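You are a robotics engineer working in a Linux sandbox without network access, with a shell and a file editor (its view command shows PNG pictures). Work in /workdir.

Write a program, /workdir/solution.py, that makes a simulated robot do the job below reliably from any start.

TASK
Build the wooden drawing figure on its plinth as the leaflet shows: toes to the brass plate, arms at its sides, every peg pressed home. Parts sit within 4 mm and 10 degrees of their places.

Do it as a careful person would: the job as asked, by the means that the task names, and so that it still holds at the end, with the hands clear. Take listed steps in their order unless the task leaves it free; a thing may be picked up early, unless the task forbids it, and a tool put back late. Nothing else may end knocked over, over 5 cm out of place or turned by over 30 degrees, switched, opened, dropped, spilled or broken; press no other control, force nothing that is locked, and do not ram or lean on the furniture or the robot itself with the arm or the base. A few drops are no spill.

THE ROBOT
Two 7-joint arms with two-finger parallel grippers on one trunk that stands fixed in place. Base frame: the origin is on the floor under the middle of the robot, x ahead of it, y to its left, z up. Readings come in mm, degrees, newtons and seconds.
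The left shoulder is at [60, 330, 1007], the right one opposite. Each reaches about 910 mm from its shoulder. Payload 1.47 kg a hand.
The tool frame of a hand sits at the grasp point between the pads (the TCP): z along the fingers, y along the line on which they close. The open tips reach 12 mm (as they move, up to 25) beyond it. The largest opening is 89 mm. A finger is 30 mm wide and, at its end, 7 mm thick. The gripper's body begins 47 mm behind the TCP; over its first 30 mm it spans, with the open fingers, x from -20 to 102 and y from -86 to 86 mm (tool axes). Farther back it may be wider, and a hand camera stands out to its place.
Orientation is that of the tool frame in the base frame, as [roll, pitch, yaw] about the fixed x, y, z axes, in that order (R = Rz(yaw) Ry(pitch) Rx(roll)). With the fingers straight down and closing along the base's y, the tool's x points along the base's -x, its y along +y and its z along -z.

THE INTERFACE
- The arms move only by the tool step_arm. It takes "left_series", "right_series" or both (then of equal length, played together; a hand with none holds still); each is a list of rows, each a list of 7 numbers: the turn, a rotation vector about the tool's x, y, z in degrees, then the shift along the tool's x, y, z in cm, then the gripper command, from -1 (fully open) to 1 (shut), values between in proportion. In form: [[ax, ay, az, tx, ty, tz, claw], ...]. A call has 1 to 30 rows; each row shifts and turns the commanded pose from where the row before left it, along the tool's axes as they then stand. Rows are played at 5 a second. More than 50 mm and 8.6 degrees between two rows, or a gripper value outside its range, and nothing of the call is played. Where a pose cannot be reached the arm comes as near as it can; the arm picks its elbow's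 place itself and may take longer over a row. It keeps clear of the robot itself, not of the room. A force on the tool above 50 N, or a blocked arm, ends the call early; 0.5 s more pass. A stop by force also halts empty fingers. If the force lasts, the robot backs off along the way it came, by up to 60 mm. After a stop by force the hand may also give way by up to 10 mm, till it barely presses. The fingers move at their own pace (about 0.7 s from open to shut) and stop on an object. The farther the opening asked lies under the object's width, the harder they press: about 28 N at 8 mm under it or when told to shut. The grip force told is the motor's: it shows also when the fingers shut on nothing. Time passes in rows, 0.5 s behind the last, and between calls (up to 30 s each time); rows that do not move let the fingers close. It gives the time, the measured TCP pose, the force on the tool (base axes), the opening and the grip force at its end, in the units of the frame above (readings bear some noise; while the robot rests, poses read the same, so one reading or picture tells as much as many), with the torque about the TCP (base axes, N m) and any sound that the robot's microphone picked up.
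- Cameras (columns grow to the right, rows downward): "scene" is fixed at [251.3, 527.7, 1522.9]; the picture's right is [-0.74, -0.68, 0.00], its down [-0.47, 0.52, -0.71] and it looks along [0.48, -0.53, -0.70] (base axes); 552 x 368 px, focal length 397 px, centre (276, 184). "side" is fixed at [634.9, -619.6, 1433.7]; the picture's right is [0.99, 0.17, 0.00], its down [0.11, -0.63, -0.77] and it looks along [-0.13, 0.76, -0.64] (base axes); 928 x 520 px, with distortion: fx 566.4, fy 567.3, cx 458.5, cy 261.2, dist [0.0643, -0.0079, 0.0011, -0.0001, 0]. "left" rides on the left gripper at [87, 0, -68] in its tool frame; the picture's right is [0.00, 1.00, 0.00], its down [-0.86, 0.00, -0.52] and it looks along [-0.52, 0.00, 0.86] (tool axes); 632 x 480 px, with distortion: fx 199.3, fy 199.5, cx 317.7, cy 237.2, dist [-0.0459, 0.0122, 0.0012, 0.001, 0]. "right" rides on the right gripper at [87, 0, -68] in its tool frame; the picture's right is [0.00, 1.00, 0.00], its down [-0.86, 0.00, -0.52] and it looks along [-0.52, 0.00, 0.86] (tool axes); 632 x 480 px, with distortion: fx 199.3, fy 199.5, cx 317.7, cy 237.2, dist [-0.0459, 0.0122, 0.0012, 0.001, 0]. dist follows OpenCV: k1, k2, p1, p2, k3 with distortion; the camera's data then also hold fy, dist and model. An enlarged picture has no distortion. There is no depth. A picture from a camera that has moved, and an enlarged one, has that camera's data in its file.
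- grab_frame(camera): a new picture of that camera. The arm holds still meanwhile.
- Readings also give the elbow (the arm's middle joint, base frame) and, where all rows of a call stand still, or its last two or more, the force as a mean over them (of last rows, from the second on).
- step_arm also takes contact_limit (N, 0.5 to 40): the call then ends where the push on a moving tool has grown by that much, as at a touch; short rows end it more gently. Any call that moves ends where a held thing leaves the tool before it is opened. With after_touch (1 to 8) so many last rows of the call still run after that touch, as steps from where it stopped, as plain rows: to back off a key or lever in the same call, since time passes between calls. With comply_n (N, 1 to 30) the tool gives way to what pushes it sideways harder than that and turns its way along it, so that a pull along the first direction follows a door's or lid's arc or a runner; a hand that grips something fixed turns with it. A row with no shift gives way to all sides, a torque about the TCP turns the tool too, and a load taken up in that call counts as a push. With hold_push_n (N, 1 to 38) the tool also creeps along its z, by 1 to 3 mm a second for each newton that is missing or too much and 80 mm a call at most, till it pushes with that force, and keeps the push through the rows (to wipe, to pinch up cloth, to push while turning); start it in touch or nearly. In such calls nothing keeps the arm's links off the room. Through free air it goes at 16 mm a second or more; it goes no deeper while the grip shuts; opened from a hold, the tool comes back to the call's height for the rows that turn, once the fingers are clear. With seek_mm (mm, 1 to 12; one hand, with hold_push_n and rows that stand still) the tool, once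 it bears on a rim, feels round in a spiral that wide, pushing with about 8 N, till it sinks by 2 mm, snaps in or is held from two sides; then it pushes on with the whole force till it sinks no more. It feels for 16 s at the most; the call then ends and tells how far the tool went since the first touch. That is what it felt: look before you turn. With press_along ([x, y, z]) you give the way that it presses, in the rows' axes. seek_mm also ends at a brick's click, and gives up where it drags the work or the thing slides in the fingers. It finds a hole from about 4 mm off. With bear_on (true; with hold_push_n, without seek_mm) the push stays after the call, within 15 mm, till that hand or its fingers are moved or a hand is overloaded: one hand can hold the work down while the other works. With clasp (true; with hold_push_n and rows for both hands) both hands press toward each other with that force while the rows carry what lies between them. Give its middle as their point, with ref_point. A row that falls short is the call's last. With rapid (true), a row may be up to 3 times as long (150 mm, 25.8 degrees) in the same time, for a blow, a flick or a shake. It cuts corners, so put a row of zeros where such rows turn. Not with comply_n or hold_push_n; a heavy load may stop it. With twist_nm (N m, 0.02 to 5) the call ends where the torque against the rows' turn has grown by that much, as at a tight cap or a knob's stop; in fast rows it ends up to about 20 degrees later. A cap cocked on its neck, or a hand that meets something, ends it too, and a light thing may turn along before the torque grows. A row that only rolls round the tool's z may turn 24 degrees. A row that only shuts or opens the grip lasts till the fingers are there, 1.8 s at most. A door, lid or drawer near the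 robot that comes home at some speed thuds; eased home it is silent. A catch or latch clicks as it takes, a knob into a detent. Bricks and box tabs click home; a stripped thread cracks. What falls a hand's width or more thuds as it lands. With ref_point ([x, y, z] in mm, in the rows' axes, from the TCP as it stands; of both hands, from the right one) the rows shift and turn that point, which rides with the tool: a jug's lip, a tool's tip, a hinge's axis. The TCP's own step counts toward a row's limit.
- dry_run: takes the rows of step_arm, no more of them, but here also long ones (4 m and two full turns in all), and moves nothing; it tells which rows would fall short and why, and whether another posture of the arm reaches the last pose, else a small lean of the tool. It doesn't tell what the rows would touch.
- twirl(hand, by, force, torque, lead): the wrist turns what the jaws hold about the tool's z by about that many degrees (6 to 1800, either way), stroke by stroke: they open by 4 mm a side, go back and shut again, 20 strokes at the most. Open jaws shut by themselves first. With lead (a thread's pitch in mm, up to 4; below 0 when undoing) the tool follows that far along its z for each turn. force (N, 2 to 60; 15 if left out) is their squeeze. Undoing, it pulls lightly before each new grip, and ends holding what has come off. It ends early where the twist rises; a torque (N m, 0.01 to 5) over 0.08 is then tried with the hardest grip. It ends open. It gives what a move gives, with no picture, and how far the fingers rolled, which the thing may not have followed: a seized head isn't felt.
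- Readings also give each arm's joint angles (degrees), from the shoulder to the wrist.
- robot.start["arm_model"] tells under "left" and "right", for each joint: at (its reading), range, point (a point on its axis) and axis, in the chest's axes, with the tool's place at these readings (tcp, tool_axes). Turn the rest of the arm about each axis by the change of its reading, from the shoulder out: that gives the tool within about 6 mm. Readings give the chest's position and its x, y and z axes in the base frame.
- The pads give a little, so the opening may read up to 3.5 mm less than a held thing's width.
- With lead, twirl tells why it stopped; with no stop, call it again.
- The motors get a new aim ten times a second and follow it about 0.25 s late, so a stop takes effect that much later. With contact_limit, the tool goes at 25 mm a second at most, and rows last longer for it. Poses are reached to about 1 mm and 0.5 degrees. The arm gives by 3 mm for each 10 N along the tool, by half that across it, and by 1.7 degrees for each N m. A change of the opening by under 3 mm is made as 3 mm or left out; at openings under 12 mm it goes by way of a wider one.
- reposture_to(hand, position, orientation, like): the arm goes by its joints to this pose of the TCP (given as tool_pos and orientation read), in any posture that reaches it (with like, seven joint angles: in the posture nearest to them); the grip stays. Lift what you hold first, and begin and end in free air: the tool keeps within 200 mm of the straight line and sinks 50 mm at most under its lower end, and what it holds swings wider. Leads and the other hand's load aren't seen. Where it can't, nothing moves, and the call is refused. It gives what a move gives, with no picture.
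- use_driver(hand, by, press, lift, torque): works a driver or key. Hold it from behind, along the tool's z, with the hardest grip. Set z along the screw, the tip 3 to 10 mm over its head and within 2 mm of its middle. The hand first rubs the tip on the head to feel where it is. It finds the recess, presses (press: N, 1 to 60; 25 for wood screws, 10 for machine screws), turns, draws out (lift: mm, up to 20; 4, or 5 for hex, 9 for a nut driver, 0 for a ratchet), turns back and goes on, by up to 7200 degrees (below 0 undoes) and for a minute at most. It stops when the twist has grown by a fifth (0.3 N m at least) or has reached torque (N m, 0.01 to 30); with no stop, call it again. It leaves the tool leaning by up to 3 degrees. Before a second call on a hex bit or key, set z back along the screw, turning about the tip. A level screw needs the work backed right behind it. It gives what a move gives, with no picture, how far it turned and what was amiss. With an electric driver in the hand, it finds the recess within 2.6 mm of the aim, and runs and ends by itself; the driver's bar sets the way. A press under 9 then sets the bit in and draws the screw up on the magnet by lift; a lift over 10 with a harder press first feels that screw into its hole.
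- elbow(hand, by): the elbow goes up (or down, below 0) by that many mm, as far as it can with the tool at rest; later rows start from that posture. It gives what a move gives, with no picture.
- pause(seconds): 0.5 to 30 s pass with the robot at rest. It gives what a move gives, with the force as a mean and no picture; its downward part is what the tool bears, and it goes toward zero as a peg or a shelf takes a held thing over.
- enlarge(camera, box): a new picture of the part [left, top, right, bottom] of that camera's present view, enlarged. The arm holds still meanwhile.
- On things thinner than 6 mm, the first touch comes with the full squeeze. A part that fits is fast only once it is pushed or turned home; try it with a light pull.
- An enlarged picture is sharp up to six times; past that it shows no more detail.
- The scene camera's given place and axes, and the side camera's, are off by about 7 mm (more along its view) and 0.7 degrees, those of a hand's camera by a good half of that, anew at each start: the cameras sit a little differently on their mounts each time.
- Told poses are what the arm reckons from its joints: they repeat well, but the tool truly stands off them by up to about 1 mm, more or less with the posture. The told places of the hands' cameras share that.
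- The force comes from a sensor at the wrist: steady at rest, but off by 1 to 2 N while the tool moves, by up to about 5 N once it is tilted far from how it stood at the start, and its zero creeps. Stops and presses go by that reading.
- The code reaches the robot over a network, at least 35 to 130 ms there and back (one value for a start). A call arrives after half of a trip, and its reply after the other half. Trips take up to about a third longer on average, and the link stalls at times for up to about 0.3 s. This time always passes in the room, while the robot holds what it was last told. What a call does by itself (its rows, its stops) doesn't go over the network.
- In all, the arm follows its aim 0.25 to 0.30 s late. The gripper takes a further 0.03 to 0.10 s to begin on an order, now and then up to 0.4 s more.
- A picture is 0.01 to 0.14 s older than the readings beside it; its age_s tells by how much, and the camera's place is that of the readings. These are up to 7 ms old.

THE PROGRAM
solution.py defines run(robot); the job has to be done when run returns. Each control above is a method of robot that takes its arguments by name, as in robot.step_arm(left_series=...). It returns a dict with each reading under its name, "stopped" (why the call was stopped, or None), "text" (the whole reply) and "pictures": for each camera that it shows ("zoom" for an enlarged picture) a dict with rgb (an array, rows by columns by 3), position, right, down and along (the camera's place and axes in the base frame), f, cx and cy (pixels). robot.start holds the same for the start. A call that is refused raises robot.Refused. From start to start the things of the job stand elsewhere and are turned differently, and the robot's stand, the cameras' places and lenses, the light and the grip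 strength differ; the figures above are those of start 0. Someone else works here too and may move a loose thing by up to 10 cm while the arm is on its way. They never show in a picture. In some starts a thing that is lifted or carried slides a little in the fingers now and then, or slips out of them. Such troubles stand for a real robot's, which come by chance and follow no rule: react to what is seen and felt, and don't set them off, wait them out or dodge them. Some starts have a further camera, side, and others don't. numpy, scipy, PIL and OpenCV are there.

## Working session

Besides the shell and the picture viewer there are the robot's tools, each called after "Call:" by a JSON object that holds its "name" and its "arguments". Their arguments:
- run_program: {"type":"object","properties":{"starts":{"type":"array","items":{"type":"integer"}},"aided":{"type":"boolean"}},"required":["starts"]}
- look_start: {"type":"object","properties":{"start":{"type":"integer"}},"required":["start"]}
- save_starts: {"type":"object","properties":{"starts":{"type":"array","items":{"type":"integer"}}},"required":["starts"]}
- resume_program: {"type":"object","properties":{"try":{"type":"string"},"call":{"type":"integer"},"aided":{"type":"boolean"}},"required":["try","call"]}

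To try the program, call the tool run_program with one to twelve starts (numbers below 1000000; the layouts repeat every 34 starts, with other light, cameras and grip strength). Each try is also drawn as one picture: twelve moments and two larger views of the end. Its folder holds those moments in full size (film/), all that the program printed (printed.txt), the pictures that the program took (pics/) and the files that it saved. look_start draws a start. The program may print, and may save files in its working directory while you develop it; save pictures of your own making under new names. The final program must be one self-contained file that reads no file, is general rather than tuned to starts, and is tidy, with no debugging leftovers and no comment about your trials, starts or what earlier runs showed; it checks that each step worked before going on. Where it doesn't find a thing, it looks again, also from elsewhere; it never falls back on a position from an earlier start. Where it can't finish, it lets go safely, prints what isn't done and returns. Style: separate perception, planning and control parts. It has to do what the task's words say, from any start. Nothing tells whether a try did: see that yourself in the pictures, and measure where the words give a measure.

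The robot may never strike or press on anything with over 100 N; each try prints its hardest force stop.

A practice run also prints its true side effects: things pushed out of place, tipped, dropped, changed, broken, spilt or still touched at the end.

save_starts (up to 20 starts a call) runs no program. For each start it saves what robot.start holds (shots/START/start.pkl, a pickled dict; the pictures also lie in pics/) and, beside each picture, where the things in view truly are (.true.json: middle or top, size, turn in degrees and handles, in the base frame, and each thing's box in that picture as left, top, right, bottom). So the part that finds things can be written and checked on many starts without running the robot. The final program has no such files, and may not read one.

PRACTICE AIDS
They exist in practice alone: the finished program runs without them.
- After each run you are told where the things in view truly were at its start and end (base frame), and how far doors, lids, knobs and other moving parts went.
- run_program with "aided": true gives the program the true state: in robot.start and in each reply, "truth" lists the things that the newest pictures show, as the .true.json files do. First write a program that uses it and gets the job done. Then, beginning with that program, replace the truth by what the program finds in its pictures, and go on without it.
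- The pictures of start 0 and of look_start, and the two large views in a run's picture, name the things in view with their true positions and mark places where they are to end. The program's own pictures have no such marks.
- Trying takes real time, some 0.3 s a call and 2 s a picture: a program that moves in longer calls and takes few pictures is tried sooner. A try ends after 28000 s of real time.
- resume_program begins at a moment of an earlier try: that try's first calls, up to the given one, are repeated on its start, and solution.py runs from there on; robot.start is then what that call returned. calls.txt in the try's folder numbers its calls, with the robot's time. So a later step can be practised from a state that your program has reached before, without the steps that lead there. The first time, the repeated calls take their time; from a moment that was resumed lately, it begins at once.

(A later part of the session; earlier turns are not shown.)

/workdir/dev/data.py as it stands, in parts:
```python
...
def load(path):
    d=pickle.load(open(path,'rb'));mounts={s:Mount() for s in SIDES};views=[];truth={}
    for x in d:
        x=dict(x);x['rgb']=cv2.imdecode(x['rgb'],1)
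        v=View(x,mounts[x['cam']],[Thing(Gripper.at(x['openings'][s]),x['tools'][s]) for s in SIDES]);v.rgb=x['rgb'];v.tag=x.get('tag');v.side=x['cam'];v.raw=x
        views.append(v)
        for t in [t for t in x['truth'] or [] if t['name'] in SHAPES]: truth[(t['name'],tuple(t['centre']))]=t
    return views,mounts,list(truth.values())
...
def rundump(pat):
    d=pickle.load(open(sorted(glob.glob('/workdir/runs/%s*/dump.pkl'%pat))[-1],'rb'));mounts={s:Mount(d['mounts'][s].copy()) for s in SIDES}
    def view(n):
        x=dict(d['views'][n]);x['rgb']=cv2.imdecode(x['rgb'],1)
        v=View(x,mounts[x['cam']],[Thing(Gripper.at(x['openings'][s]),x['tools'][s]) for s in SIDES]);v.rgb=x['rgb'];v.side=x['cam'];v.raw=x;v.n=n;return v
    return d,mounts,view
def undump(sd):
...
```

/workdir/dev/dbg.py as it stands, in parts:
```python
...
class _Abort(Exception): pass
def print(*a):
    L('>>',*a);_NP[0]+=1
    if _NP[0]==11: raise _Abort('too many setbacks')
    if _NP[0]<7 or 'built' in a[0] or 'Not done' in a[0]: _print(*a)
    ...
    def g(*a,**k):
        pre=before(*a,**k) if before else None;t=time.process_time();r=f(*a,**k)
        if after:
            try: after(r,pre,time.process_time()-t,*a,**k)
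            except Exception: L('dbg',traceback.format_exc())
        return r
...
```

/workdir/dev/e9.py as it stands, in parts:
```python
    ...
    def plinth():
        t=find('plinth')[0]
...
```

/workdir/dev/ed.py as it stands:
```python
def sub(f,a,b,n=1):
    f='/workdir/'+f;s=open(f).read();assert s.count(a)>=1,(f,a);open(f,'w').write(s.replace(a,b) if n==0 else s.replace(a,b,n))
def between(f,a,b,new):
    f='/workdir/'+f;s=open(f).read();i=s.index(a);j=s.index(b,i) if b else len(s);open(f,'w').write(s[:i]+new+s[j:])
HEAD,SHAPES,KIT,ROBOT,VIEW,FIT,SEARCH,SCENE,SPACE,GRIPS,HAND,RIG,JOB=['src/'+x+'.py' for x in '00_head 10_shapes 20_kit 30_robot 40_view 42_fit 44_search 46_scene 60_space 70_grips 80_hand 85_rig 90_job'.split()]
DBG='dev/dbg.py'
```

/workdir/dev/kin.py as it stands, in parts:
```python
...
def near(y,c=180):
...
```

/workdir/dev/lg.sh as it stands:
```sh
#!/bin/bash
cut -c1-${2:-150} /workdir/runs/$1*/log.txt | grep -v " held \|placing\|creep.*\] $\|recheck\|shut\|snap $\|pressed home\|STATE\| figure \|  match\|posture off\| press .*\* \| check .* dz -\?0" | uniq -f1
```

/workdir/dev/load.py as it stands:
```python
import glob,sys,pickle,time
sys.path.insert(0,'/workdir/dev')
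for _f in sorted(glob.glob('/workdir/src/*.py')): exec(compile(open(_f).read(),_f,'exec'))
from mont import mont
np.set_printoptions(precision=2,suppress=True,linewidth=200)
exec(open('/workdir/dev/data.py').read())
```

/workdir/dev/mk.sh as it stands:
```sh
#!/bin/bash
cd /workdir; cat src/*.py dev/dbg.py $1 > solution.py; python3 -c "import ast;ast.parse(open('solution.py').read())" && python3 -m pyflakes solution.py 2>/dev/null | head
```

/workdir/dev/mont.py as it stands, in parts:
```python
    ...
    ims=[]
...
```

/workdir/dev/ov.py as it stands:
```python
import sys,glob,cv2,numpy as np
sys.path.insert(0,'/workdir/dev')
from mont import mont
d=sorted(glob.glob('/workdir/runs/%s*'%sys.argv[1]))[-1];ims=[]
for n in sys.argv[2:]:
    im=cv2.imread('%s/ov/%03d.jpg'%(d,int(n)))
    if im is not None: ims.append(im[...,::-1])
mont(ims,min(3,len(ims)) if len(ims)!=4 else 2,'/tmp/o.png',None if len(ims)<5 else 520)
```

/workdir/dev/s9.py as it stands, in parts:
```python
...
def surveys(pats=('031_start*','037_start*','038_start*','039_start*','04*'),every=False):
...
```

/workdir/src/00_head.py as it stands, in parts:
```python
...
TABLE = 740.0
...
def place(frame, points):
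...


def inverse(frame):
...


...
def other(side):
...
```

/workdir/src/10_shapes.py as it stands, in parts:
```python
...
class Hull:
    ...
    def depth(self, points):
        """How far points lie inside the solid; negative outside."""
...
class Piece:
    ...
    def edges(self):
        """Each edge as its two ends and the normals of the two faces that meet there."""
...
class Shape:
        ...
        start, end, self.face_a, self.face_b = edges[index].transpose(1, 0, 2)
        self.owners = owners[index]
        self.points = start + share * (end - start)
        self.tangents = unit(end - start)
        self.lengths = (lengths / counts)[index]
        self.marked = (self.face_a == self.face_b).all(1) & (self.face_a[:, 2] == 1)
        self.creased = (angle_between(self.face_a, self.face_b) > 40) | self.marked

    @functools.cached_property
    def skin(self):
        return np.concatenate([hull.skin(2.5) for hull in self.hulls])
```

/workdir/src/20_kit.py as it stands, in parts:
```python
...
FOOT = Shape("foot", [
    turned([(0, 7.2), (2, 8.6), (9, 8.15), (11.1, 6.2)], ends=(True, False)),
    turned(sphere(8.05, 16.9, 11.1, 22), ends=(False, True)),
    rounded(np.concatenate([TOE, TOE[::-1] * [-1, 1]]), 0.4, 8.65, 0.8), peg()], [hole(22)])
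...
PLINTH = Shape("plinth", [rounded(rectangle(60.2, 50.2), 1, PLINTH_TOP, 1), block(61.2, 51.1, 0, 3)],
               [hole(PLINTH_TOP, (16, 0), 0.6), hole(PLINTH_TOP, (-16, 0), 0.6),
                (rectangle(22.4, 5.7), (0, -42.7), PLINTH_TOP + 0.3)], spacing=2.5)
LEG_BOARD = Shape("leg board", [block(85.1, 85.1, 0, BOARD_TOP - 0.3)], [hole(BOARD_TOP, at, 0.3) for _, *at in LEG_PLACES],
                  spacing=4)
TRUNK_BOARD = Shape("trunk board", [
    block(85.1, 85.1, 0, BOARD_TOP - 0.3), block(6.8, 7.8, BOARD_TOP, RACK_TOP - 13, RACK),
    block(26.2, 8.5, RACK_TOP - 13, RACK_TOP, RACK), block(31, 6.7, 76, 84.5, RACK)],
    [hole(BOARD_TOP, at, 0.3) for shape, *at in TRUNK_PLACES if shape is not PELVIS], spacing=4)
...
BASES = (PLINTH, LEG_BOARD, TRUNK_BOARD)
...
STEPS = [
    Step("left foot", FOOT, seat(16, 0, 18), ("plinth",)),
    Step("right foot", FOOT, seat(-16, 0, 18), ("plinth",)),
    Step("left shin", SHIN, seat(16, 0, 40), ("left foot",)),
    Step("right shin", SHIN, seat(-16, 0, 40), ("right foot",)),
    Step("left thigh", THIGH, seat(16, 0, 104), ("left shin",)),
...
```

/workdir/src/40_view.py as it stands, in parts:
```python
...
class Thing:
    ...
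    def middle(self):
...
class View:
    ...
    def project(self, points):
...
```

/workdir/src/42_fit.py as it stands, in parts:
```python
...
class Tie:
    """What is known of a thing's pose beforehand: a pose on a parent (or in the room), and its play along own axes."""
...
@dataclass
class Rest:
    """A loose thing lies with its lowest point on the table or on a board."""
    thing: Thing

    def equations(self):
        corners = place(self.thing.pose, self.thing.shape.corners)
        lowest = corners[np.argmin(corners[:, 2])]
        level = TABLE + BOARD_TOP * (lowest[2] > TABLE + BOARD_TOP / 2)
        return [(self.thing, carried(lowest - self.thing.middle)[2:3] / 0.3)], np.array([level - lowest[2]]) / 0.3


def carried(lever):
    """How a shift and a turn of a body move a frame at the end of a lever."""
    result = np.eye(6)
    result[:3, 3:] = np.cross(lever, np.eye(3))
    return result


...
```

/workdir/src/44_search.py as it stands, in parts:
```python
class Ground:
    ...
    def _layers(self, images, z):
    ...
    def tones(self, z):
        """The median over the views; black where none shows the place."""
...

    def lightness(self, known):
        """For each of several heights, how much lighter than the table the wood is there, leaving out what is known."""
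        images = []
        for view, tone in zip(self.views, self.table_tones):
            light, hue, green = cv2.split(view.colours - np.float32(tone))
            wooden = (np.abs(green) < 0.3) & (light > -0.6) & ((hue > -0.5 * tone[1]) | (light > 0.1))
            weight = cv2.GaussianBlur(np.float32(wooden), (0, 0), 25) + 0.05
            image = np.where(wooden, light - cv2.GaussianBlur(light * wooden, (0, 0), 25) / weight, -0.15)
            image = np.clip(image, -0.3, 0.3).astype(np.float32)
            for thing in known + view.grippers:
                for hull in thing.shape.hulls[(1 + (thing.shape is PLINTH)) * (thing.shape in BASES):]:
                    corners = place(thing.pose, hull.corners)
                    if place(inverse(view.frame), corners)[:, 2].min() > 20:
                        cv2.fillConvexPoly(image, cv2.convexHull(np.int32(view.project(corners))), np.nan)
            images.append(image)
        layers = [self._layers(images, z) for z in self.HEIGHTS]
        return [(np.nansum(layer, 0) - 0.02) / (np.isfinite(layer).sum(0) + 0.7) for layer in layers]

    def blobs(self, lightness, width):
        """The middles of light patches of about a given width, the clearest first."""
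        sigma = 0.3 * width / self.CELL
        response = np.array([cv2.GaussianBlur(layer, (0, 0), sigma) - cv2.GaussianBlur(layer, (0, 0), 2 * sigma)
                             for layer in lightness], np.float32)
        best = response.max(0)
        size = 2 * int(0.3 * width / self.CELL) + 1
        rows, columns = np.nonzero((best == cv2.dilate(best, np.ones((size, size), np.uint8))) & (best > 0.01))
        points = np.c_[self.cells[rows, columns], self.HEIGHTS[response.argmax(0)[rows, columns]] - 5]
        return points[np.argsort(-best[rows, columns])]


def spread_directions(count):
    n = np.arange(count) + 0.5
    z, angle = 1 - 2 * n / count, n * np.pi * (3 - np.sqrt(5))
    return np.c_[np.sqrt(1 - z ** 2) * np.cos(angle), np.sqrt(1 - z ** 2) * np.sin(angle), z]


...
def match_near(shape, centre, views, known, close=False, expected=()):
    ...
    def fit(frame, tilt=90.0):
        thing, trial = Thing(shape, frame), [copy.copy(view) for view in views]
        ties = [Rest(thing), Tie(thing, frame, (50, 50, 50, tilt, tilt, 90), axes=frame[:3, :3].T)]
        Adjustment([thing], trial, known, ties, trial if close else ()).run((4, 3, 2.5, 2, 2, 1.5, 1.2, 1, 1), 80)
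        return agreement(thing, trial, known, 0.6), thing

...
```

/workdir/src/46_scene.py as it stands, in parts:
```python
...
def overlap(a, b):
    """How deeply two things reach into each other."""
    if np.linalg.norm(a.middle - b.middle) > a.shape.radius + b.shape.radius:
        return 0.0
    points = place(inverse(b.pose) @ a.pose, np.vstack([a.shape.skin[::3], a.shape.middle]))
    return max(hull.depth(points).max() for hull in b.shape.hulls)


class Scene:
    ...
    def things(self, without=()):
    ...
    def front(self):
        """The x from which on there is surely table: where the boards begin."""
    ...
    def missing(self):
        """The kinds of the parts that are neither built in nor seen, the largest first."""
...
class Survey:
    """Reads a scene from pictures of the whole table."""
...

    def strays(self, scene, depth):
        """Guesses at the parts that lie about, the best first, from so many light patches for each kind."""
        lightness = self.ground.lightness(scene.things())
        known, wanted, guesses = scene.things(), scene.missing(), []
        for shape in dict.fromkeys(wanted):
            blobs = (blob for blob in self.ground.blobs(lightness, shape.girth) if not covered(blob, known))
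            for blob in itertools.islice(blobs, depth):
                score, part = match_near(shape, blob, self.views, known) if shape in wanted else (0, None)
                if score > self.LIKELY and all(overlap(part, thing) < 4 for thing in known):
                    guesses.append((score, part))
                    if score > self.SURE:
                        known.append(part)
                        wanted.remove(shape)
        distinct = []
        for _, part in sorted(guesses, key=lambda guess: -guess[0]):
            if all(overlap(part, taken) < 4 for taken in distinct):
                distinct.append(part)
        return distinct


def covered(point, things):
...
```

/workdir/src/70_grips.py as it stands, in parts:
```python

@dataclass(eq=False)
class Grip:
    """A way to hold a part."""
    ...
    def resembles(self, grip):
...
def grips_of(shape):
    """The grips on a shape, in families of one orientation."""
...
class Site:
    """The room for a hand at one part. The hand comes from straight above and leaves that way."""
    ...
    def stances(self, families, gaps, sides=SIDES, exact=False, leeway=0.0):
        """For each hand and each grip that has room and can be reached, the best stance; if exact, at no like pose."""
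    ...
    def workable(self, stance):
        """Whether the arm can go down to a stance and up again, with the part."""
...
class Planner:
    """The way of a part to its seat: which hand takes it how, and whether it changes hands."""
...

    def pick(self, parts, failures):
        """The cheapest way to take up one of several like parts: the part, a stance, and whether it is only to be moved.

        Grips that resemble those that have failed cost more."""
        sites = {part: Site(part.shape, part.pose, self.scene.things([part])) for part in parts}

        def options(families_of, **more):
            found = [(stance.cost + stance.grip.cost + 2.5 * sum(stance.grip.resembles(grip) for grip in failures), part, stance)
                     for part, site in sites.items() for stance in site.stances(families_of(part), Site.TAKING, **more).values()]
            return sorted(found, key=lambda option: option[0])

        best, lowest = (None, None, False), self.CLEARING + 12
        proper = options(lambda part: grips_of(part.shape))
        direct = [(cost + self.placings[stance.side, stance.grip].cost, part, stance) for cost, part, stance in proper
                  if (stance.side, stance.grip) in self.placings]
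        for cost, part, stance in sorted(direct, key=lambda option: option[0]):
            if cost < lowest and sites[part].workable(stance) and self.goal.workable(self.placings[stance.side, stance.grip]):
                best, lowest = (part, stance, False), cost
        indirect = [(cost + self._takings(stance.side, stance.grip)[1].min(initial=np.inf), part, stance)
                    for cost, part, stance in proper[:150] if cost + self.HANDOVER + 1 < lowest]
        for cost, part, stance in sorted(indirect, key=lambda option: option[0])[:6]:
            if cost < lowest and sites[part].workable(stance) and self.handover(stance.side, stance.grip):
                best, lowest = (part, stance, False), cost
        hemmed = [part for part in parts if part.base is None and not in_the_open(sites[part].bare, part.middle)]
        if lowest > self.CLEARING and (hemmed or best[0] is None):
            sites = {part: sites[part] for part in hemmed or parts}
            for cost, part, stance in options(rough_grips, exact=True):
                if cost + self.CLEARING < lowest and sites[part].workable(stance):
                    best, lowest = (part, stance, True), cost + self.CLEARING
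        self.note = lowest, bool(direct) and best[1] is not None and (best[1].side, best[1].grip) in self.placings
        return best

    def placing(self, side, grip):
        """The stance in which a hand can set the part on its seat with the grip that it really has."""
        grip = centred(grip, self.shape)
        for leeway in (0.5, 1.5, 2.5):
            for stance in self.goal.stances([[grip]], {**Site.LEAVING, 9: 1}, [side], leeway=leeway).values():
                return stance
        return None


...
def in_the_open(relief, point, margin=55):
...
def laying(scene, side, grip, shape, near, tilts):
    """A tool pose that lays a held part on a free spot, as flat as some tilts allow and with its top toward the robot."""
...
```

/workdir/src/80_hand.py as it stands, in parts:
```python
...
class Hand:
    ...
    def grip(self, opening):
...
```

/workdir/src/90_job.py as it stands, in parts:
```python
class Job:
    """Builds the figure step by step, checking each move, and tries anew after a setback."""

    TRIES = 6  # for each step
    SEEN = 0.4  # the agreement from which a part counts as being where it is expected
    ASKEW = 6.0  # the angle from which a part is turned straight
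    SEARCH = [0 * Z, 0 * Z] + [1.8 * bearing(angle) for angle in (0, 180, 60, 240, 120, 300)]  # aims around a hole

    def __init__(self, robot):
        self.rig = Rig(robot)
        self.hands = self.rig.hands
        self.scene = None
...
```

View /tmp/o.png

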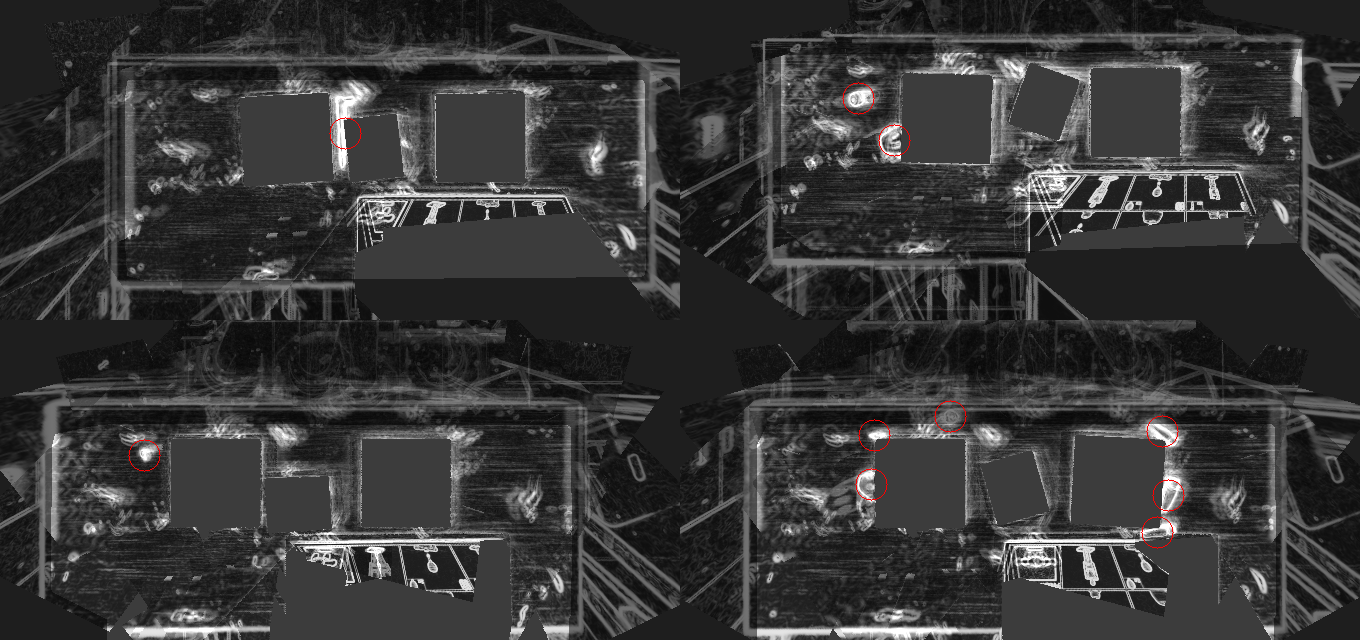

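```bash
cd /workdir; cat > /tmp/e.py <<'EOF'
exec(open('/workdir/dev/ed.py').read())
between(SEARCH,'    def lightness(self, known):','    def blobs(self','''    @functools.cached_property
    def table(self):
        """The outline of the table's top."""
        plain = np.uint8((np.abs(self.tones(TABLE)) < (0.45, 0.16, 0.12)).all(-1))
        _, labels, stats, _ = cv2.connectedComponentsWithStats(cv2.morphologyEx(plain, cv2.MORPH_OPEN, np.ones((5, 5), np.uint8)))
        areas = stats[:, cv2.CC_STAT_AREA]
        return cv2.convexHull(np.float32(self.cells[(labels > 0) & (areas[labels] > 0.15 * areas[1:].max())]))

    def _stacked(self, images, solids, margin, plain):
        """The mean over an image of each view at several heights, leaving out the grippers and some solids."""
        for view, image in zip(self.views, images):
            for thing, hull in solids + [(gripper, hull) for gripper in view.grippers for hull in gripper.shape.hulls]:
                corners = place(thing.pose, hull.corners)
                corners = corners[place(inverse(view.frame), corners)[:, 2] > 20]
                if len(corners):
                    border = cv2.convexHull(np.int32(view.project(corners)))
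                    cv2.polylines(cv2.fillConvexPoly(image, border, np.nan), [border], True, np.nan, margin)
        layers = [self._layers(images, z) for z in self.HEIGHTS]
        return [(np.nansum(layer, 0) + plain) / (np.isfinite(layer).sum(0) + 0.7) for layer in layers]

    def lightness(self, known):
        """For several heights, how much lighter than the table the wood is there, leaving out what is known."""
        images = []
        for view, tone in zip(self.views, self.table_tones):
            light, hue, green = cv2.split(view.colours - np.float32(tone))
            wooden = (np.abs(green) < 0.3) & (light > -0.6) & ((hue > -0.5 * tone[1]) | (light > 0.1))
            weight = cv2.GaussianBlur(np.float32(wooden), (0, 0), 25) + 0.05
            image = np.where(wooden, light - cv2.GaussianBlur(light * wooden, (0, 0), 25) / weight, -0.15)
            images.append(np.clip(image, -0.3, 0.3).astype(np.float32))
        slabs = {PLINTH: 2, LEG_BOARD: 1, TRUNK_BOARD: 1}  # so many hulls are a dark ground, on which parts show well
        return self._stacked(images, [(thing, hull) for thing in known for hull in thing.shape.hulls[slabs.get(thing.shape, 0):]],
                             1, -0.02)

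    def edginess(self, known):
        """For several heights, how many edges show there, leaving out what is known."""
        powers = [(view.tensor[..., 0] + view.tensor[..., 2]) / (3 * view.grain) ** 2 for view in self.views]
        return self._stacked([np.float32(power / (power + 1)) for power in powers],
                             [(thing, hull) for thing in known for hull in thing.shape.hulls], 5, 0.1)[:3]

''')
between(SEARCH,'    def blobs(self','def spread_directions','''    def blobs(self, layers, width, border):
        """The middles of patches of about a given width that stand out, so far within the table; the clearest first."""
        sigma = 0.3 * width / self.CELL
        response = np.array([cv2.GaussianBlur(layer, (0, 0), sigma) - cv2.GaussianBlur(layer, (0, 0), 2 * sigma)
                             for layer in layers], np.float32)
        best = response.max(0)
        size = 2 * int(0.3 * width / self.CELL) + 1
        rows, columns = np.nonzero((best == cv2.dilate(best, np.ones((size, size), np.uint8))) & (best > 0.01))
        points = np.c_[self.cells[rows, columns], self.HEIGHTS[response.argmax(0)[rows, columns]] - 5]
        return [point for point in points[np.argsort(-best[rows, columns])]
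                if cv2.pointPolygonTest(self.table, point[:2].tolist(), True) > border]


''')
sub(SEARCH,'ties = [Rest(thing), Tie(','ties = [Rest(thing, [base for base in known if base.shape in BASES]),\n                Tie(')
between(FIT,'class Rest:','def carried','''class Rest:
    """A loose thing lies with some point on the table, on a board or on the plinth."""
    thing: Thing
    bases: list

    def equations(self):
        corners = place(self.thing.pose, self.thing.shape.corners)
        heights = corners[:, 2] - TABLE
        for base in self.bases:
            slab, local = base.shape.hulls[0], place(inverse(base.pose), corners)
            top = slab.corners[:, 2].max()
            heights[(slab.depth(local * (1, 1, 0) + top / 2 * Z) > 0) & (local[:, 2] > top - 5)] -= top
        lowest = np.argmin(heights)
        return [(self.thing, carried(corners[lowest] - self.thing.middle)[2:3] / 0.3)], -heights[lowest, None] / 0.3


''')
between(SCENE,'    def strays(self','                score, part = match_near','''    def places(self, shape, cues, known, depth):
        """Where a shape may lie: so many patches that are light, and half as many that are rich in edges."""
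        light, edgy = ([blob for blob in self.ground.blobs(layers, factor * shape.girth, border) if not covered(blob, known)]
                       for layers, factor, border in zip(cues, (1, 1.7), (10, 40)))
        return light[:depth] + [blob for blob in edgy[:depth // 2]
                                if all(np.linalg.norm((blob - taken)[:2]) > 8 for taken in light[:depth])]

    def strays(self, scene, depth):
        """Guesses at the parts that lie about, the best first."""
        known, wanted, guesses = scene.things(), scene.missing(), []
        cues = self.ground.lightness(known), self.ground.edginess(known)
        for shape in dict.fromkeys(wanted):
            for blob in self.places(shape, cues, known, depth):
''')
EOF
python3 /tmp/e.py; sed -n '/def strays/,/return distinct/p' src/46_scene.py; grep -n "def depth" -A4 src/10_shapes.py
cat > dev/s12.py <<'EOF'
exec(open('/workdir/dev/load.py').read());exec(open('/workdir/dev/s9.py').read())
for k,(name,views,sc,true) in enumerate(surveys(eval(sys.argv[1]))):
    if not true or (len(sys.argv)>2 and k%2!=int(sys.argv[2])): continue
    t=time.time();S=Survey(views);g=S.strays(sc,10);out=[]
    for sh,c in true:
        d=[np.linalg.norm(p.middle-c) for p in g];n=int(np.argmin(d)) if d else 0
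        out.append('%s %s'%(sh.name,'#%d%s(%.0f)'%(n,'' if g[n].shape is sh else g[n].shape.name,d[n]) if d and d[n]<20 else 'MISS'))
    print(name[4:],'n',len(g),' | '.join(out),'t %.0f'%(time.time()-t),flush=True)
EOF
(python3 dev/s12.py "('037_start*','038_start*')" 0 > /tmp/a0 2>&1 & python3 dev/s12.py "('037_start*','038_start*')" 1 > /tmp/a1 2>&1; wait); cat /tmp/a0 /tmp/a1 | sort
```

```text
    def strays(self, scene, depth):
        """Guesses at the parts that lie about, the best first."""
        known, wanted, guesses = scene.things(), scene.missing(), []
        cues = self.ground.lightness(known), self.ground.edginess(known)
        for shape in dict.fromkeys(wanted):
            for blob in self.places(shape, cues, known, depth):
                score, part = match_near(shape, blob, self.views, known) if shape in wanted else (0, None)
                if score > self.LIKELY and all(overlap(part, thing) < 4 for thing in known):
                    guesses.append((score, part))
                    if score > self.SURE:
                        known.append(part)
                        wanted.remove(shape)
        distinct = []
        for _, part in sorted(guesses, key=lambda guess: -guess[0]):
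            if all(overlap(part, taken) < 4 for taken in distinct):
                distinct.append(part)
        return distinct
33:    def depth(self, points):
34-        """How far points lie inside the solid; negative outside."""
35-        return -(points @ self.planes[:, :3].T + self.planes[:, 3]).max(-1)
36-
37-    def skin(self, spacing):
start11#0 n 8 foot #5(2) | shin #1(2) | foot #7(2) | shin #2(1) | waist ball #4(2) | chest #0(1) | neck #6(2) t 26
start11#1 n 7 foot #3(1) | shin #2(2) | shin #1(1) | waist ball #4(2) | chest #0(1) | neck #5(2) t 27
start11#2 n 9 foot #5(2) | shin #1(2) | shin #3(1) | waist ball #4(2) | chest #0(1) | neck #6(1) t 27
start15#0 n 4 foot #2(2) | thigh #1(1) | chest #0(1) t 17
start21#0 n 3 foot #1(1) | chest #0(1) t 13
start21#1 n 3 foot #1(2) | chest #0(1) t 13
start21#2 n 1 arm #0(3) t 22
start26#0 n 6 shin #1(2) | thigh #2(1) | foot #3(1) | waist ball #5(1) | chest #0(2) t 20
start27#0 n 4 foot #2(1) | foot #1(1) | chest #0(1) | neck #3(1) t 16
start27#1 n 3 foot #1(1) | chest #0(1) | neck #2(1) t 15
start27#2 n 3 foot #1(1) | chest #0(1) | neck #2(1) t 14
start28#0 n 5 foot #1(1) | thigh #2(1) | foot #3(1) | waist ball #4(0) | chest #0(1) t 15
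start28#1 n 2 waist ball #1(2) | chest #0(1) t 7
start28#2 n 2 waist ball #1(2) | chest #0(1) t 5
start3#0 n 4 shin #0(1) | foot #2(2) | shin #1(1) t 16
start31#0 n 10 foot #3(1) | shin #0(1) | foot #7(0) | thigh #1(1) | neck #9(1) t 19
start31#1 n 1 neck #0(2) t 7
start5#0 n 9 foot #4(1) | shin #3(1) | foot #2(1) | waist ball #7(1) | chest #0(0) | neck #8(1) t 27
start5#1 n 3 waist ball #1(1) | chest #0(0) | neck #2(1) t 10
start9#0 n 6 shin #4(2) | shin #2(1) | thigh #0(1) | waist ball #3(1) | chest #1(1) | neck #5(2) t 14
start9#1 n 1 neck #0(2) t 6
start9#2 n 1 neck #0(1) t 6
```

```bash
cd /workdir; dev/lg.sh 038_start11 140 | tail -22; grep -n "match foot" runs/038_start11/log.txt | tail -6 | cut -c1-140; cat dev/p5.py; cat src/60_space.py | sed -n 1,60p
```

```text
 713 surveyed cpu 13 missing [] plinth [713.5  31.8] -87.0 leaflet [884. 228.] -90
 713 plan NONE
 713 >> foot: there is no way to take it
 804 surveyed cpu 12 missing [] plinth [713.5  31.7] -87.0 leaflet [885. 229.] -90
 804 plan NONE
 804 >> foot: there is no way to take it
 883 surveyed cpu 13 missing [] plinth [713.4  31.6] -87.0 leaflet [885. 228.] -90
 883 plan NONE
 883 >> foot: there is no way to take it
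 970 surveyed cpu 13 missing [] plinth [713.3  31.7] -87.1 leaflet [884. 229.] -90
 970 plan NONE
 970 >> foot: there is no way to take it
1064 surveyed cpu 14 missing [] plinth [713.4  31.6] -87.1 leaflet [884. 228.] -90
1064 plan NONE
1064 >> foot: there is no way to take it
1152 surveyed cpu 14 missing [] plinth [713.5  31.7] -87.1 leaflet [884. 229.] -90
1152 plan NONE
1152 >> foot: there is no way to take it
1246 surveyed cpu 13 missing [] plinth [713.4  31.7] -87.0 leaflet [885. 228.] -90
1246 plan NONE
1246 >> foot: there is no way to take it
1246 real 722 cpu 182
3: 143   match foot 0.29 [575. -47. 751.] [578. -49. 755.] lean 40 [12, 13]
7: 169   match foot 0.38 [610. 130. 749.] [598. 131. 754.] lean 163 [14, 15]
9: 192   match foot 0.39 [708. 356. 749.] [700. 356. 752.] lean 154 [16, 17]
11: 216   match foot 0.41 [ 552. -101.  748.] [ 558. -110.  754.] lean 142 [18, 19]
13: 245   match foot 0.86 [658. 341. 749.] [658. 340. 749.] lean 94 [20, 21]
14: 263   match foot 0.77 [533. 307. 748.] [532. 306. 749.] lean 92 [22, 23]
# planner coverage: one part lying in the open, for each layout
exec(open('/workdir/dev/load.py').read())
import json,time
def layout(s):
    T={};A={}
    for f in glob.glob(f'/workdir/shots/{s}/pics/*.true.json'):
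        for t in json.load(open(f))['things']: T[t['name']]=t;A[tuple(t['centre'])]=t
    def th(n):
        t=T[n];return Thing(SHAPES[n],seat(t['centre'][0],t['centre'][1],TABLE,t['yaw']))
    arms=[t for t in A.values() if t['name']=='wooden arm'];yaw=[t['yaw'] for t in arms if t['yaw']<0][0];c=np.mean([t['centre'] for t in arms],0)-turn(Z,yaw)@(0,66.2,0)
    pl=th('figure plinth');tb=Thing(TRUNK_BOARD,seat(c[0],c[1],TABLE,yaw));lb=Thing(LEG_BOARD,seat(615 if c[0]<635 else 665,c[1]+380,TABLE,-90))
    sc=Scene(pl,[lb,tb],Thing(LEAFLET,seat(lb.pose[0,3]+220,lb.pose[1,3]-5,TABLE,-90)))
    for shape,base,where in PACKING:
        b=lb if base is LEG_BOARD else tb;sc.loose.append(Thing(shape,b.pose@where,b,where))
    return sc
def upto(sc,k):
    for st in STEPS[:k]:
        sc.loose.remove([p for p in sc.loose if p.shape is st.shape][0]);sc.figure[st.name]=sc.expected(st)
def resting(shape):
    H=ConvexHull(shape.corners);out=[]
    com=shape.middle
    eq=H.equations;d=-(eq[:,:3]@com+eq[:,3])
    for i in np.argsort(d):
        n=eq[i,:3];p=com+d[i]*n
        if (eq[:,:3]@p+eq[:,3]).max()<0.02 and all(angle_between(n,m)>25 and (shape.symmetry or abs(angle_between(n,Z)-angle_between(m,Z))>20) for m in out): out.append(n)
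    return out
def lying(shape,n,x,y,yaw):
    R=turn(Z,yaw)@turn_onto(n,-Z);low=(shape.corners@R[2]).min();m=R@shape.middle
    return Thing(shape,pose(R,(x-m[0],y-m[1],TABLE-low)))
def attempt(sc,st,part):
    o='';t0=time.time()
    for n in range(3):
        P=Planner(sc,st);_,s,mv=P.pick([part],[])
        if s is None: return o+'NONE'
        if not mv: return o+'%s%s%.0f/w%.0f'%(s.side[0],'' if P.note[1] else 'H',P.note[0],s.grip.width)
        sc.loose.remove(part);T=laying(sc,s.side,s.grip,part.shape,part.middle,range(-45,46,5));sc.loose.append(part)
        if T is None: return o+'NOWHERE'
        part.pose=T@inverse(s.grip.tool);o+='M'
    return o+'LOOP'
if __name__=='__main__':
    rng=np.random.default_rng(1)
    for s in eval(sys.argv[1]):
        o='%2d '%s
        for k in eval(sys.argv[2]):
            st=STEPS[k];sc=layout(s);first=sc.target(STEPS[0])[0,3]>sc.target(STEPS[1])[0,3]
            if k in(1,3,5) and not first: STEPS[k-1],STEPS[k]=STEPS[k],STEPS[k-1]
            st=STEPS[k];upto(sc,k)
            if k in(1,3,5) and not first: STEPS[k-1],STEPS[k]=STEPS[k],STEPS[k-1]
            sc.loose=[p for p in sc.loose if p.shape is not st.shape]
            ns=[n for n in resting(st.shape) if len(sys.argv)<4 or abs(n[2])<.3]
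            b=sc.boards[0 if k<6 else 1];y=b.middle[1]+(165 if k<6 else -175)
            for n in ns:
                part=lying(st.shape,n,sc.front()+60,y,rng.uniform(0,360));sc.loose.append(part)
                o+=' %s@%.0f:%s'%(st.shape.name[:4],lean(part.pose),attempt(sc,st,part));sc.loose.remove(part)
        print(o,'%.0f'%heading(sc.plinth.pose),flush=True)

# ======================================================================================================================
# PLANNING
# ======================================================================================================================

# What may stand on the table before it has been seen.
UNSEEN = [Thing(Shape("unseen", [block(300, half_y, 0, height)], spacing=100), seat(x + 300, y, TABLE))
          for x, y, half_y, height in ((400, 0, 500, 100), (520, 0, 500, 180), (780, 200, 300, 270))]


class Relief:
    """The height of all that stands on the table, seen from above in cells of 1 mm."""

    CORNER, SIZE, COARSE = np.array([200, -700]), (850, 1400), 5

    def __init__(self, things):
        self.heights = np.full(self.SIZE, TABLE, np.float32)
        self.heights[970 - self.CORNER[0]:] = 1010  # the furniture behind the table
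        self._grown = {}
        for thing in things:
            for hull in thing.shape.hulls:
                self._add(hull, thing.pose)

    def _add(self, hull, frame):
        corners = place(frame, hull.corners)[:, :2] - self.CORNER
        low = np.clip(corners.min(0).astype(int) - 1, 0, self.SIZE)
        high = np.clip(corners.max(0).astype(int) + 3, 0, self.SIZE)
        cells = np.stack(np.meshgrid(*map(np.arange, low, high), indexing="ij"), -1) + self.CORNER
        origins = place(inverse(frame), np.dstack([cells, np.zeros(cells.shape[:2])]))
        bottom, top = hull.span(origins, frame[2, :3], 0.2)
        window = self.heights[low[0]:high[0], low[1]:high[1]]
        np.maximum(window, np.where(top > bottom, top, 0), out=window, casting="unsafe")

    def headroom(self, points, margin):
        """How high each point is over all that lies within a margin beside it."""
        cell = 1 if margin < 10 else self.COARSE
        if margin not in self._grown:
            pooled = cv2.dilate(self.heights, np.ones((cell, cell), np.uint8))[::cell, ::cell]
            offsets = np.arange(-int(margin / cell), int(margin / cell) + 1) * cell
            self._grown[margin] = cv2.dilate(pooled, (np.hypot(*np.meshgrid(offsets, offsets)) <= margin).astype(np.uint8))
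        heights = self._grown[margin]
        rows, columns = (np.clip((points[..., n] - self.CORNER[n]) / cell + 0.5, 0, heights.shape[n] - 1).astype(np.int32)
                         for n in (0, 1))
        return points[..., 2] - heights[rows, columns]


def awkwardness(side, joints):
    """A cost for postures: low for a high elbow and for joints that are far from their ends."""
    linkage = LINKAGES[side]
    elbow = linkage.links(joints)[4]
    return ((1300 - elbow[..., 2]) / 120 + (joints[..., 0] / 110) ** 2 + (joints[..., 2] / 90) ** 2
            + 0.4 * (joints[..., 4] / 90) ** 2 + (np.maximum(0, 40 - linkage.slack(joints)) / 14) ** 2
            + (np.maximum(0, 58 - joints[..., 3]) / 12) ** 2 + (np.maximum(0, joints[..., 5] - 110) / 12) ** 2)


class Space:
    """Where one arm is free to be, given the things on the table, the other arm and what the hand carries."""

    BERTH = 22  # kept around the hand on its way through the air
    GAP = 35  # kept to the other arm
```

```bash
cd /workdir; python3 dev/ov.py 038_start11 22 23
```

```text
(no output)
```

View /tmp/o.png

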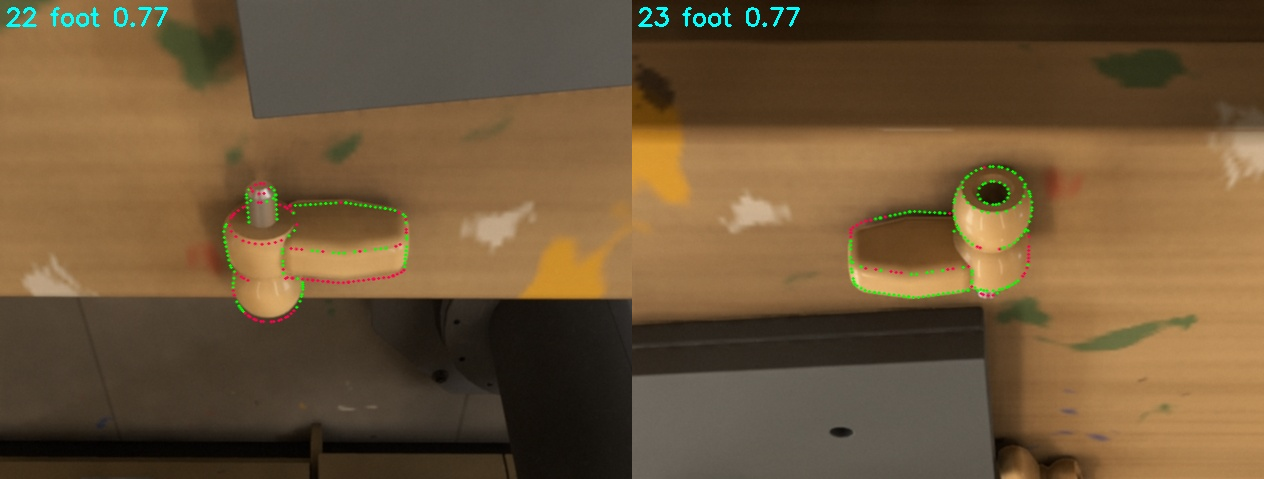

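```bash
cd /workdir; python3 dev/ov.py 038_start11 20 21; sed -n 60,157p src/60_space.py
```

```text
    GAP = 35  # kept to the other arm
    POST = np.array([30.0, 0.0])

    def __init__(self, side, relief, other_joints=None, opening=FULL_OPENING, load=None):
        self.side, self.linkage, self.relief = side, LINKAGES[side], relief
        self.other_balls = None if other_joints is None else LINKAGES[other(side)].balls(other_joints)
        self.hand = np.concatenate([Gripper.at(opening).coarse] + ([] if load is None else [load]))
        self.gap = self.GAP

    def _arm_room(self, joints):
        """The room to spare between the links and each of: the table, the trunk, the own arm and the other arm."""
        balls, radii = self.linkage.balls(joints), Linkage.RADII
        links, sizes = balls[..., 3:10, :], radii[3:10]
        rooms = [(self.relief.headroom(links, 60) - sizes - 8).min(-1), (self.relief.headroom(links, 85) - sizes / 2).min(-1),
                 (np.linalg.norm(balls[..., 2:, :2] - self.POST, axis=-1) - radii[2:] - 70).min(-1),
                 gaps(balls[..., 8:, :], radii[8:], balls[..., :4, :], radii[:4]).min((-1, -2)),
                 gaps(balls[..., 11:, :], radii[11:], balls[..., 4:7, :], radii[4:7]).min((-1, -2))]
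        if self.other_balls is not None:
            rooms.append(gaps(balls, radii, self.other_balls, radii).min((-1, -2)) - self.gap)
        return np.stack(rooms, -1)

    def _room(self, joints):
        """The same, and that between the hand and the table."""
        *_, tool, _, _, tcp = self.linkage.links(joints)
        points = tcp[..., None, :] + self.hand @ np.swapaxes(tool, -1, -2)
        below = self.relief.headroom(points, self.BERTH).min(-1, keepdims=True) - self.BERTH + 5
        return np.concatenate([self._arm_room(joints), below], -1)

    def arm_clear(self, joints):
        return (self._arm_room(joints) > 0).all(-1)

    def rise_needed(self, tool):
        """How far the hand has to go up from a pose to be in free air."""
        return max(0.0, self.BERTH + 3 - self.relief.headroom(place(tool, self.hand), self.BERTH + 5).min())

    def within_reach(self, target):
        return np.linalg.norm(place(target, -Linkage.HAND[2] * Z) - self.linkage.shoulder) < 720

    def effort(self, target):
        """The cost of the best posture for a tool pose; infinite where there is none."""
        joints = self.linkage.postures(target, step=7.0) if self.within_reach(target) else []
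        return awkwardness(self.side, joints[self.arm_clear(joints)]).min(initial=np.inf) if len(joints) else np.inf

    def posture(self, target, near=None, rise=0.0):
        """The best posture for a tool pose, as it stands a given height over the pose, and its cost."""
        joints = self.linkage.postures(target)
        joints = joints[self.arm_clear(joints)]
        costs = awkwardness(self.side, joints)
        if near is not None:
            costs = costs + (((joints - near) / [90, 90, 90, 120, 150, 150, 200]) ** 2).sum(-1)
        for n in np.argsort(costs)[:6:2]:
            above = self.linkage.follow(joints[n], shifted(target, rise * Z)) if rise else joints[n]
            if above is not None and self.arm_clear(above) and np.abs(above - joints[n]).max() < 30 + rise / 3:
                return above, costs[n]
        return None, np.inf

    def passable(self, a, b):
        """Whether the straight line between two postures is free. Where room lacks at an end, it has to grow from there."""
        count = int(np.abs((b - a) * [1, 1, 1, 1, 0.6, 0.6, 0.3]).max() / 1.5) + 2
        room = self._room(np.linspace(a, b, count + 1))
        least = np.minimum(np.maximum.accumulate(room), np.maximum.accumulate(room[::-1])[::-1]) - 3
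        return (room > np.minimum(least, 0)).all()

    def route(self, start, goal, random):
        """Postures to pass through on straight lines in joint space; None where no way is found."""
        if self._room(goal).min() < -self.gap:
            return None
        if self.passable(start, goal):
            return [goal]
        trees = [[start]], [[goal]]
        for attempt in range(600):
            grown, far = trees[attempt % 2], trees[1 - attempt % 2]
            branch = grown[random.integers(len(grown)) if attempt > 40 else 0]
            if attempt % 4 < 2:
                shift = random.normal(0, 50, 3) + (-40, 0, 90)
                node = self.linkage.follow(branch[-1], shifted(self.linkage.tool(branch[-1]), shift))
            else:
                node = branch[-1] + (far[0][0] - branch[-1]) * random.uniform(0, 0.6) + random.normal(0, 15, 7)
            if node is None or self.linkage.slack(node) < 8 or self._room(node).min() < 0 or not self.passable(branch[-1], node):
                continue
            grown.append(branch + [node])
            for twig in (far[0], far[-1]):
                if self.passable(node, twig[-1]):
                    path = grown[-1] + twig[::-1]
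                    return self._straightened(path[::-1] if attempt % 2 else path)
        return None

    def _straightened(self, path):
        result, here = [], 0
        while here < len(path) - 1:
            here = next(n for n in range(len(path) - 1, here, -1) if n == here + 1 or self.passable(path[here], path[n]))
            result.append(path[here])
        return result


def gaps(a, a_radii, b, b_radii):
    return np.linalg.norm(a[..., :, None, :] - b[..., None, :, :], axis=-1) - a_radii[:, None] - b_radii
```

View /tmp/o.png

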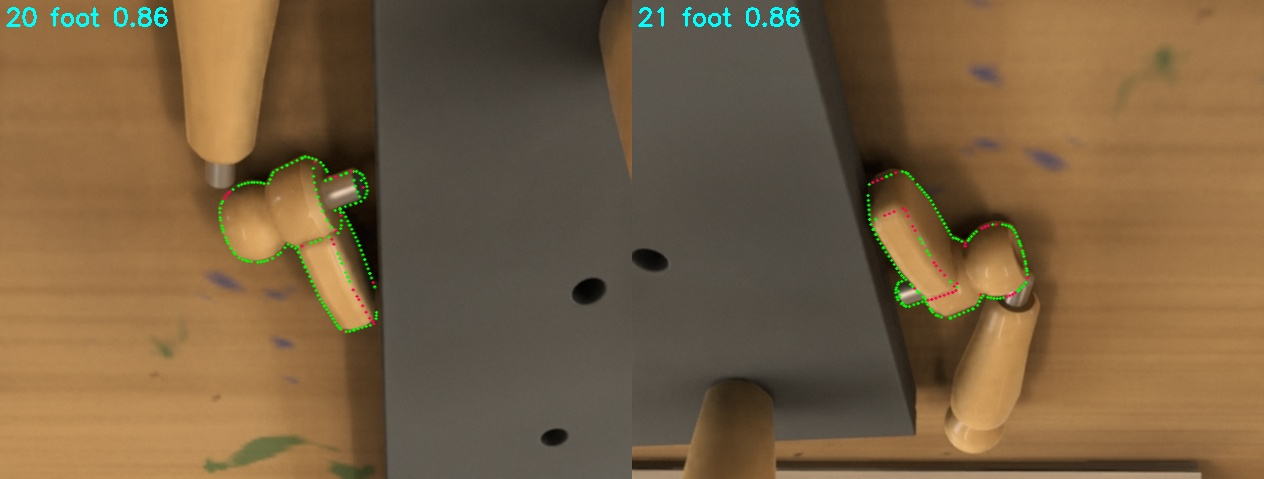

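```bash
cd /workdir; cat > /tmp/e.py <<'EOF'
exec(open('/workdir/dev/ed.py').read())
between(GRIPS,'    def pick(self, parts, failures):','        direct = [','''    def pick(self, parts, failures):
        """The cheapest way to take up one of several like parts: the part, a stance, and whether it is only to be moved.

        Where there is none, a part that lies in the way is to be moved."""
        sites = {part: Site(part.shape, part.pose, self.scene.things([part])) for part in parts}
        best, lowest = (None, None, False), self.CLEARING + 12
        proper = takings(sites, lambda part: grips_of(part.shape), failures)
''')
between(GRIPS,'            sites = {part: sites[part] for part in hemmed or parts}','    def placing(self','''            cost, part, stance = clearing(self.scene, hemmed or parts, failures)
            if cost + self.CLEARING < lowest:
                best, lowest = (part, stance, True), cost + self.CLEARING
        if best[0] is None:
            neighbours = [thing for thing in self.scene.loose
                          if thing.base is None and any(thing is not part and overlap(thing, part, 25) > -20 for part in parts)]
            best = *clearing(self.scene, neighbours, failures)[1:], True
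        self.note = lowest, bool(direct) and best[1] is not None and (best[1].side, best[1].grip) in self.placings
        return best

''')
sub(GRIPS,'''@dataclass
class Handover:''','''def takings(sites, families_of, failures, **options):
    """The ways to take up some parts, as cost, part and stance, the cheapest first. Grips like failed ones cost more."""
    found = [(stance.cost + stance.grip.cost + 2.5 * sum(stance.grip.resembles(grip) for grip in failures), part, stance)
             for part, site in sites.items() for stance in site.stances(families_of(part), Site.TAKING, **options).values()]
    return sorted(found, key=lambda option: option[0])


def clearing(scene, parts, failures):
    """The cheapest way to take up one of some parts only to move it."""
    sites = {part: Site(part.shape, part.pose, scene.things([part])) for part in parts}
    return next(((cost, part, stance) for cost, part, stance in takings(sites, rough_grips, failures, exact=True)
                 if sites[part].workable(stance)), (np.inf, None, None))


@dataclass
class Handover:''')
sub(GRIPS,'overlap(thing, part, 25) > -20','overlap(thing, part) > -20')
sub(SCENE,'''    """How deeply two things reach into each other."""
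    if np.linalg.norm(a.middle - b.middle) > a.shape.radius + b.shape.radius:
        return 0.0
''','''    """How deeply two things reach into each other; negative for a gap."""
    if np.linalg.norm(a.middle - b.middle) > a.shape.radius + b.shape.radius + 20:
        return -np.inf
''')
EOF
python3 /tmp/e.py; cat > /tmp/t.py <<'EOF'
exec(open('/workdir/dev/load.py').read())
d,mounts,view=rundump('038_start1[1]')
ev=[e for e in d['events'] if e[0]=='plan'];sc=undump(ev[-1][2]);st=[s for s in STEPS[:2] if s.name not in sc.figure][0]
for k in range(3):
    P=Planner(sc,st);part,s,mv=P.pick([p for p in sc.loose if p.shape is FOOT],[])
    print(part and part.shape.name,mv,P.note,s and (s.cost,s.grip.cost,s.grip.width))
    if not mv: break
    sc.loose.remove(part);T=laying(sc,s.side,s.grip,part.shape,part.middle,range(-45,46,5));sc.loose.append(part);part.pose=T@inverse(s.grip.tool);print(part.middle)
EOF
python3 /tmp/t.py; sed -i 's/TRIES = 6 /TRIES = 8 /' src/90_job.py; dev/mk.sh
```

```text
shin True (23.0, False) (np.float64(1.980697992600186), np.float64(2.5642709481558574), np.float64(71.21737718004454))
[627.67 429.22 748.92]
foot True (np.float64(14.10618263413547), False) (np.float64(0.4031496691303153), np.float64(2.703032965005155), np.float64(39.39158845279296))Traceback (most recent call last):
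  File "/tmp/t.py", line 8, in <module>
    sc.loose.remove(part);T=laying(sc,s.side,s.grip,part.shape,part.middle,range(-45,46,5));sc.loose.append(part);part.pose=T@inverse(s.grip.tool);print(part.middle)
                                                                                                                            ~^~~~~~~~~~~~~~~~~~~~~
ValueError: matmul: Input operand 0 does not have enough dimensions (has 0, gufunc core with signature (n?,k),(k,m?)->(n?,m?) requires 1)
```

```bash
cd /workdir; cat > /tmp/e.py <<'EOF'
exec(open('/workdir/dev/ed.py').read())
between(GRIPS,'    xs = scene.front() + np.arange(30, 121, 30)','    best, least = None, np.inf','''    xs = scene.front() + np.arange(30, 181, 15)
    ys = np.arange(min(middle[1] for middle in middles) - 260, max(middle[1] for middle in middles) + 261, 20)
    spots = sorted(((np.hypot(x - near[0], y - near[1]) + 0.5 * abs(x - xs[2]) + 0.5 * abs(y)) / 100
                    + 1.5 * (not in_the_open(relief, (x, y), 70)), x, y) for x in xs for y in ys if in_the_open(relief, (x, y), 60))
''')
EOF
python3 /tmp/e.py; time python3 /tmp/t.py;  dev/mk.sh
```

```text
shin True (23.0, False) (np.float64(1.980697992600186), np.float64(2.5642709481558574), np.float64(71.21737718004454))
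[627.67 429.22 748.92]
foot True (np.float64(14.10618263413547), False) (np.float64(0.4031496691303153), np.float64(2.703032965005155), np.float64(39.39158845279296))
[717.67 489.22 748.84]
foot False (np.float64(13.526416134290116), False) (np.float64(0.6766199694969167), 1.6500000000000001, 8.3)
real	0m7.207s
user	0m7.140s
sys	0m0.252s
```

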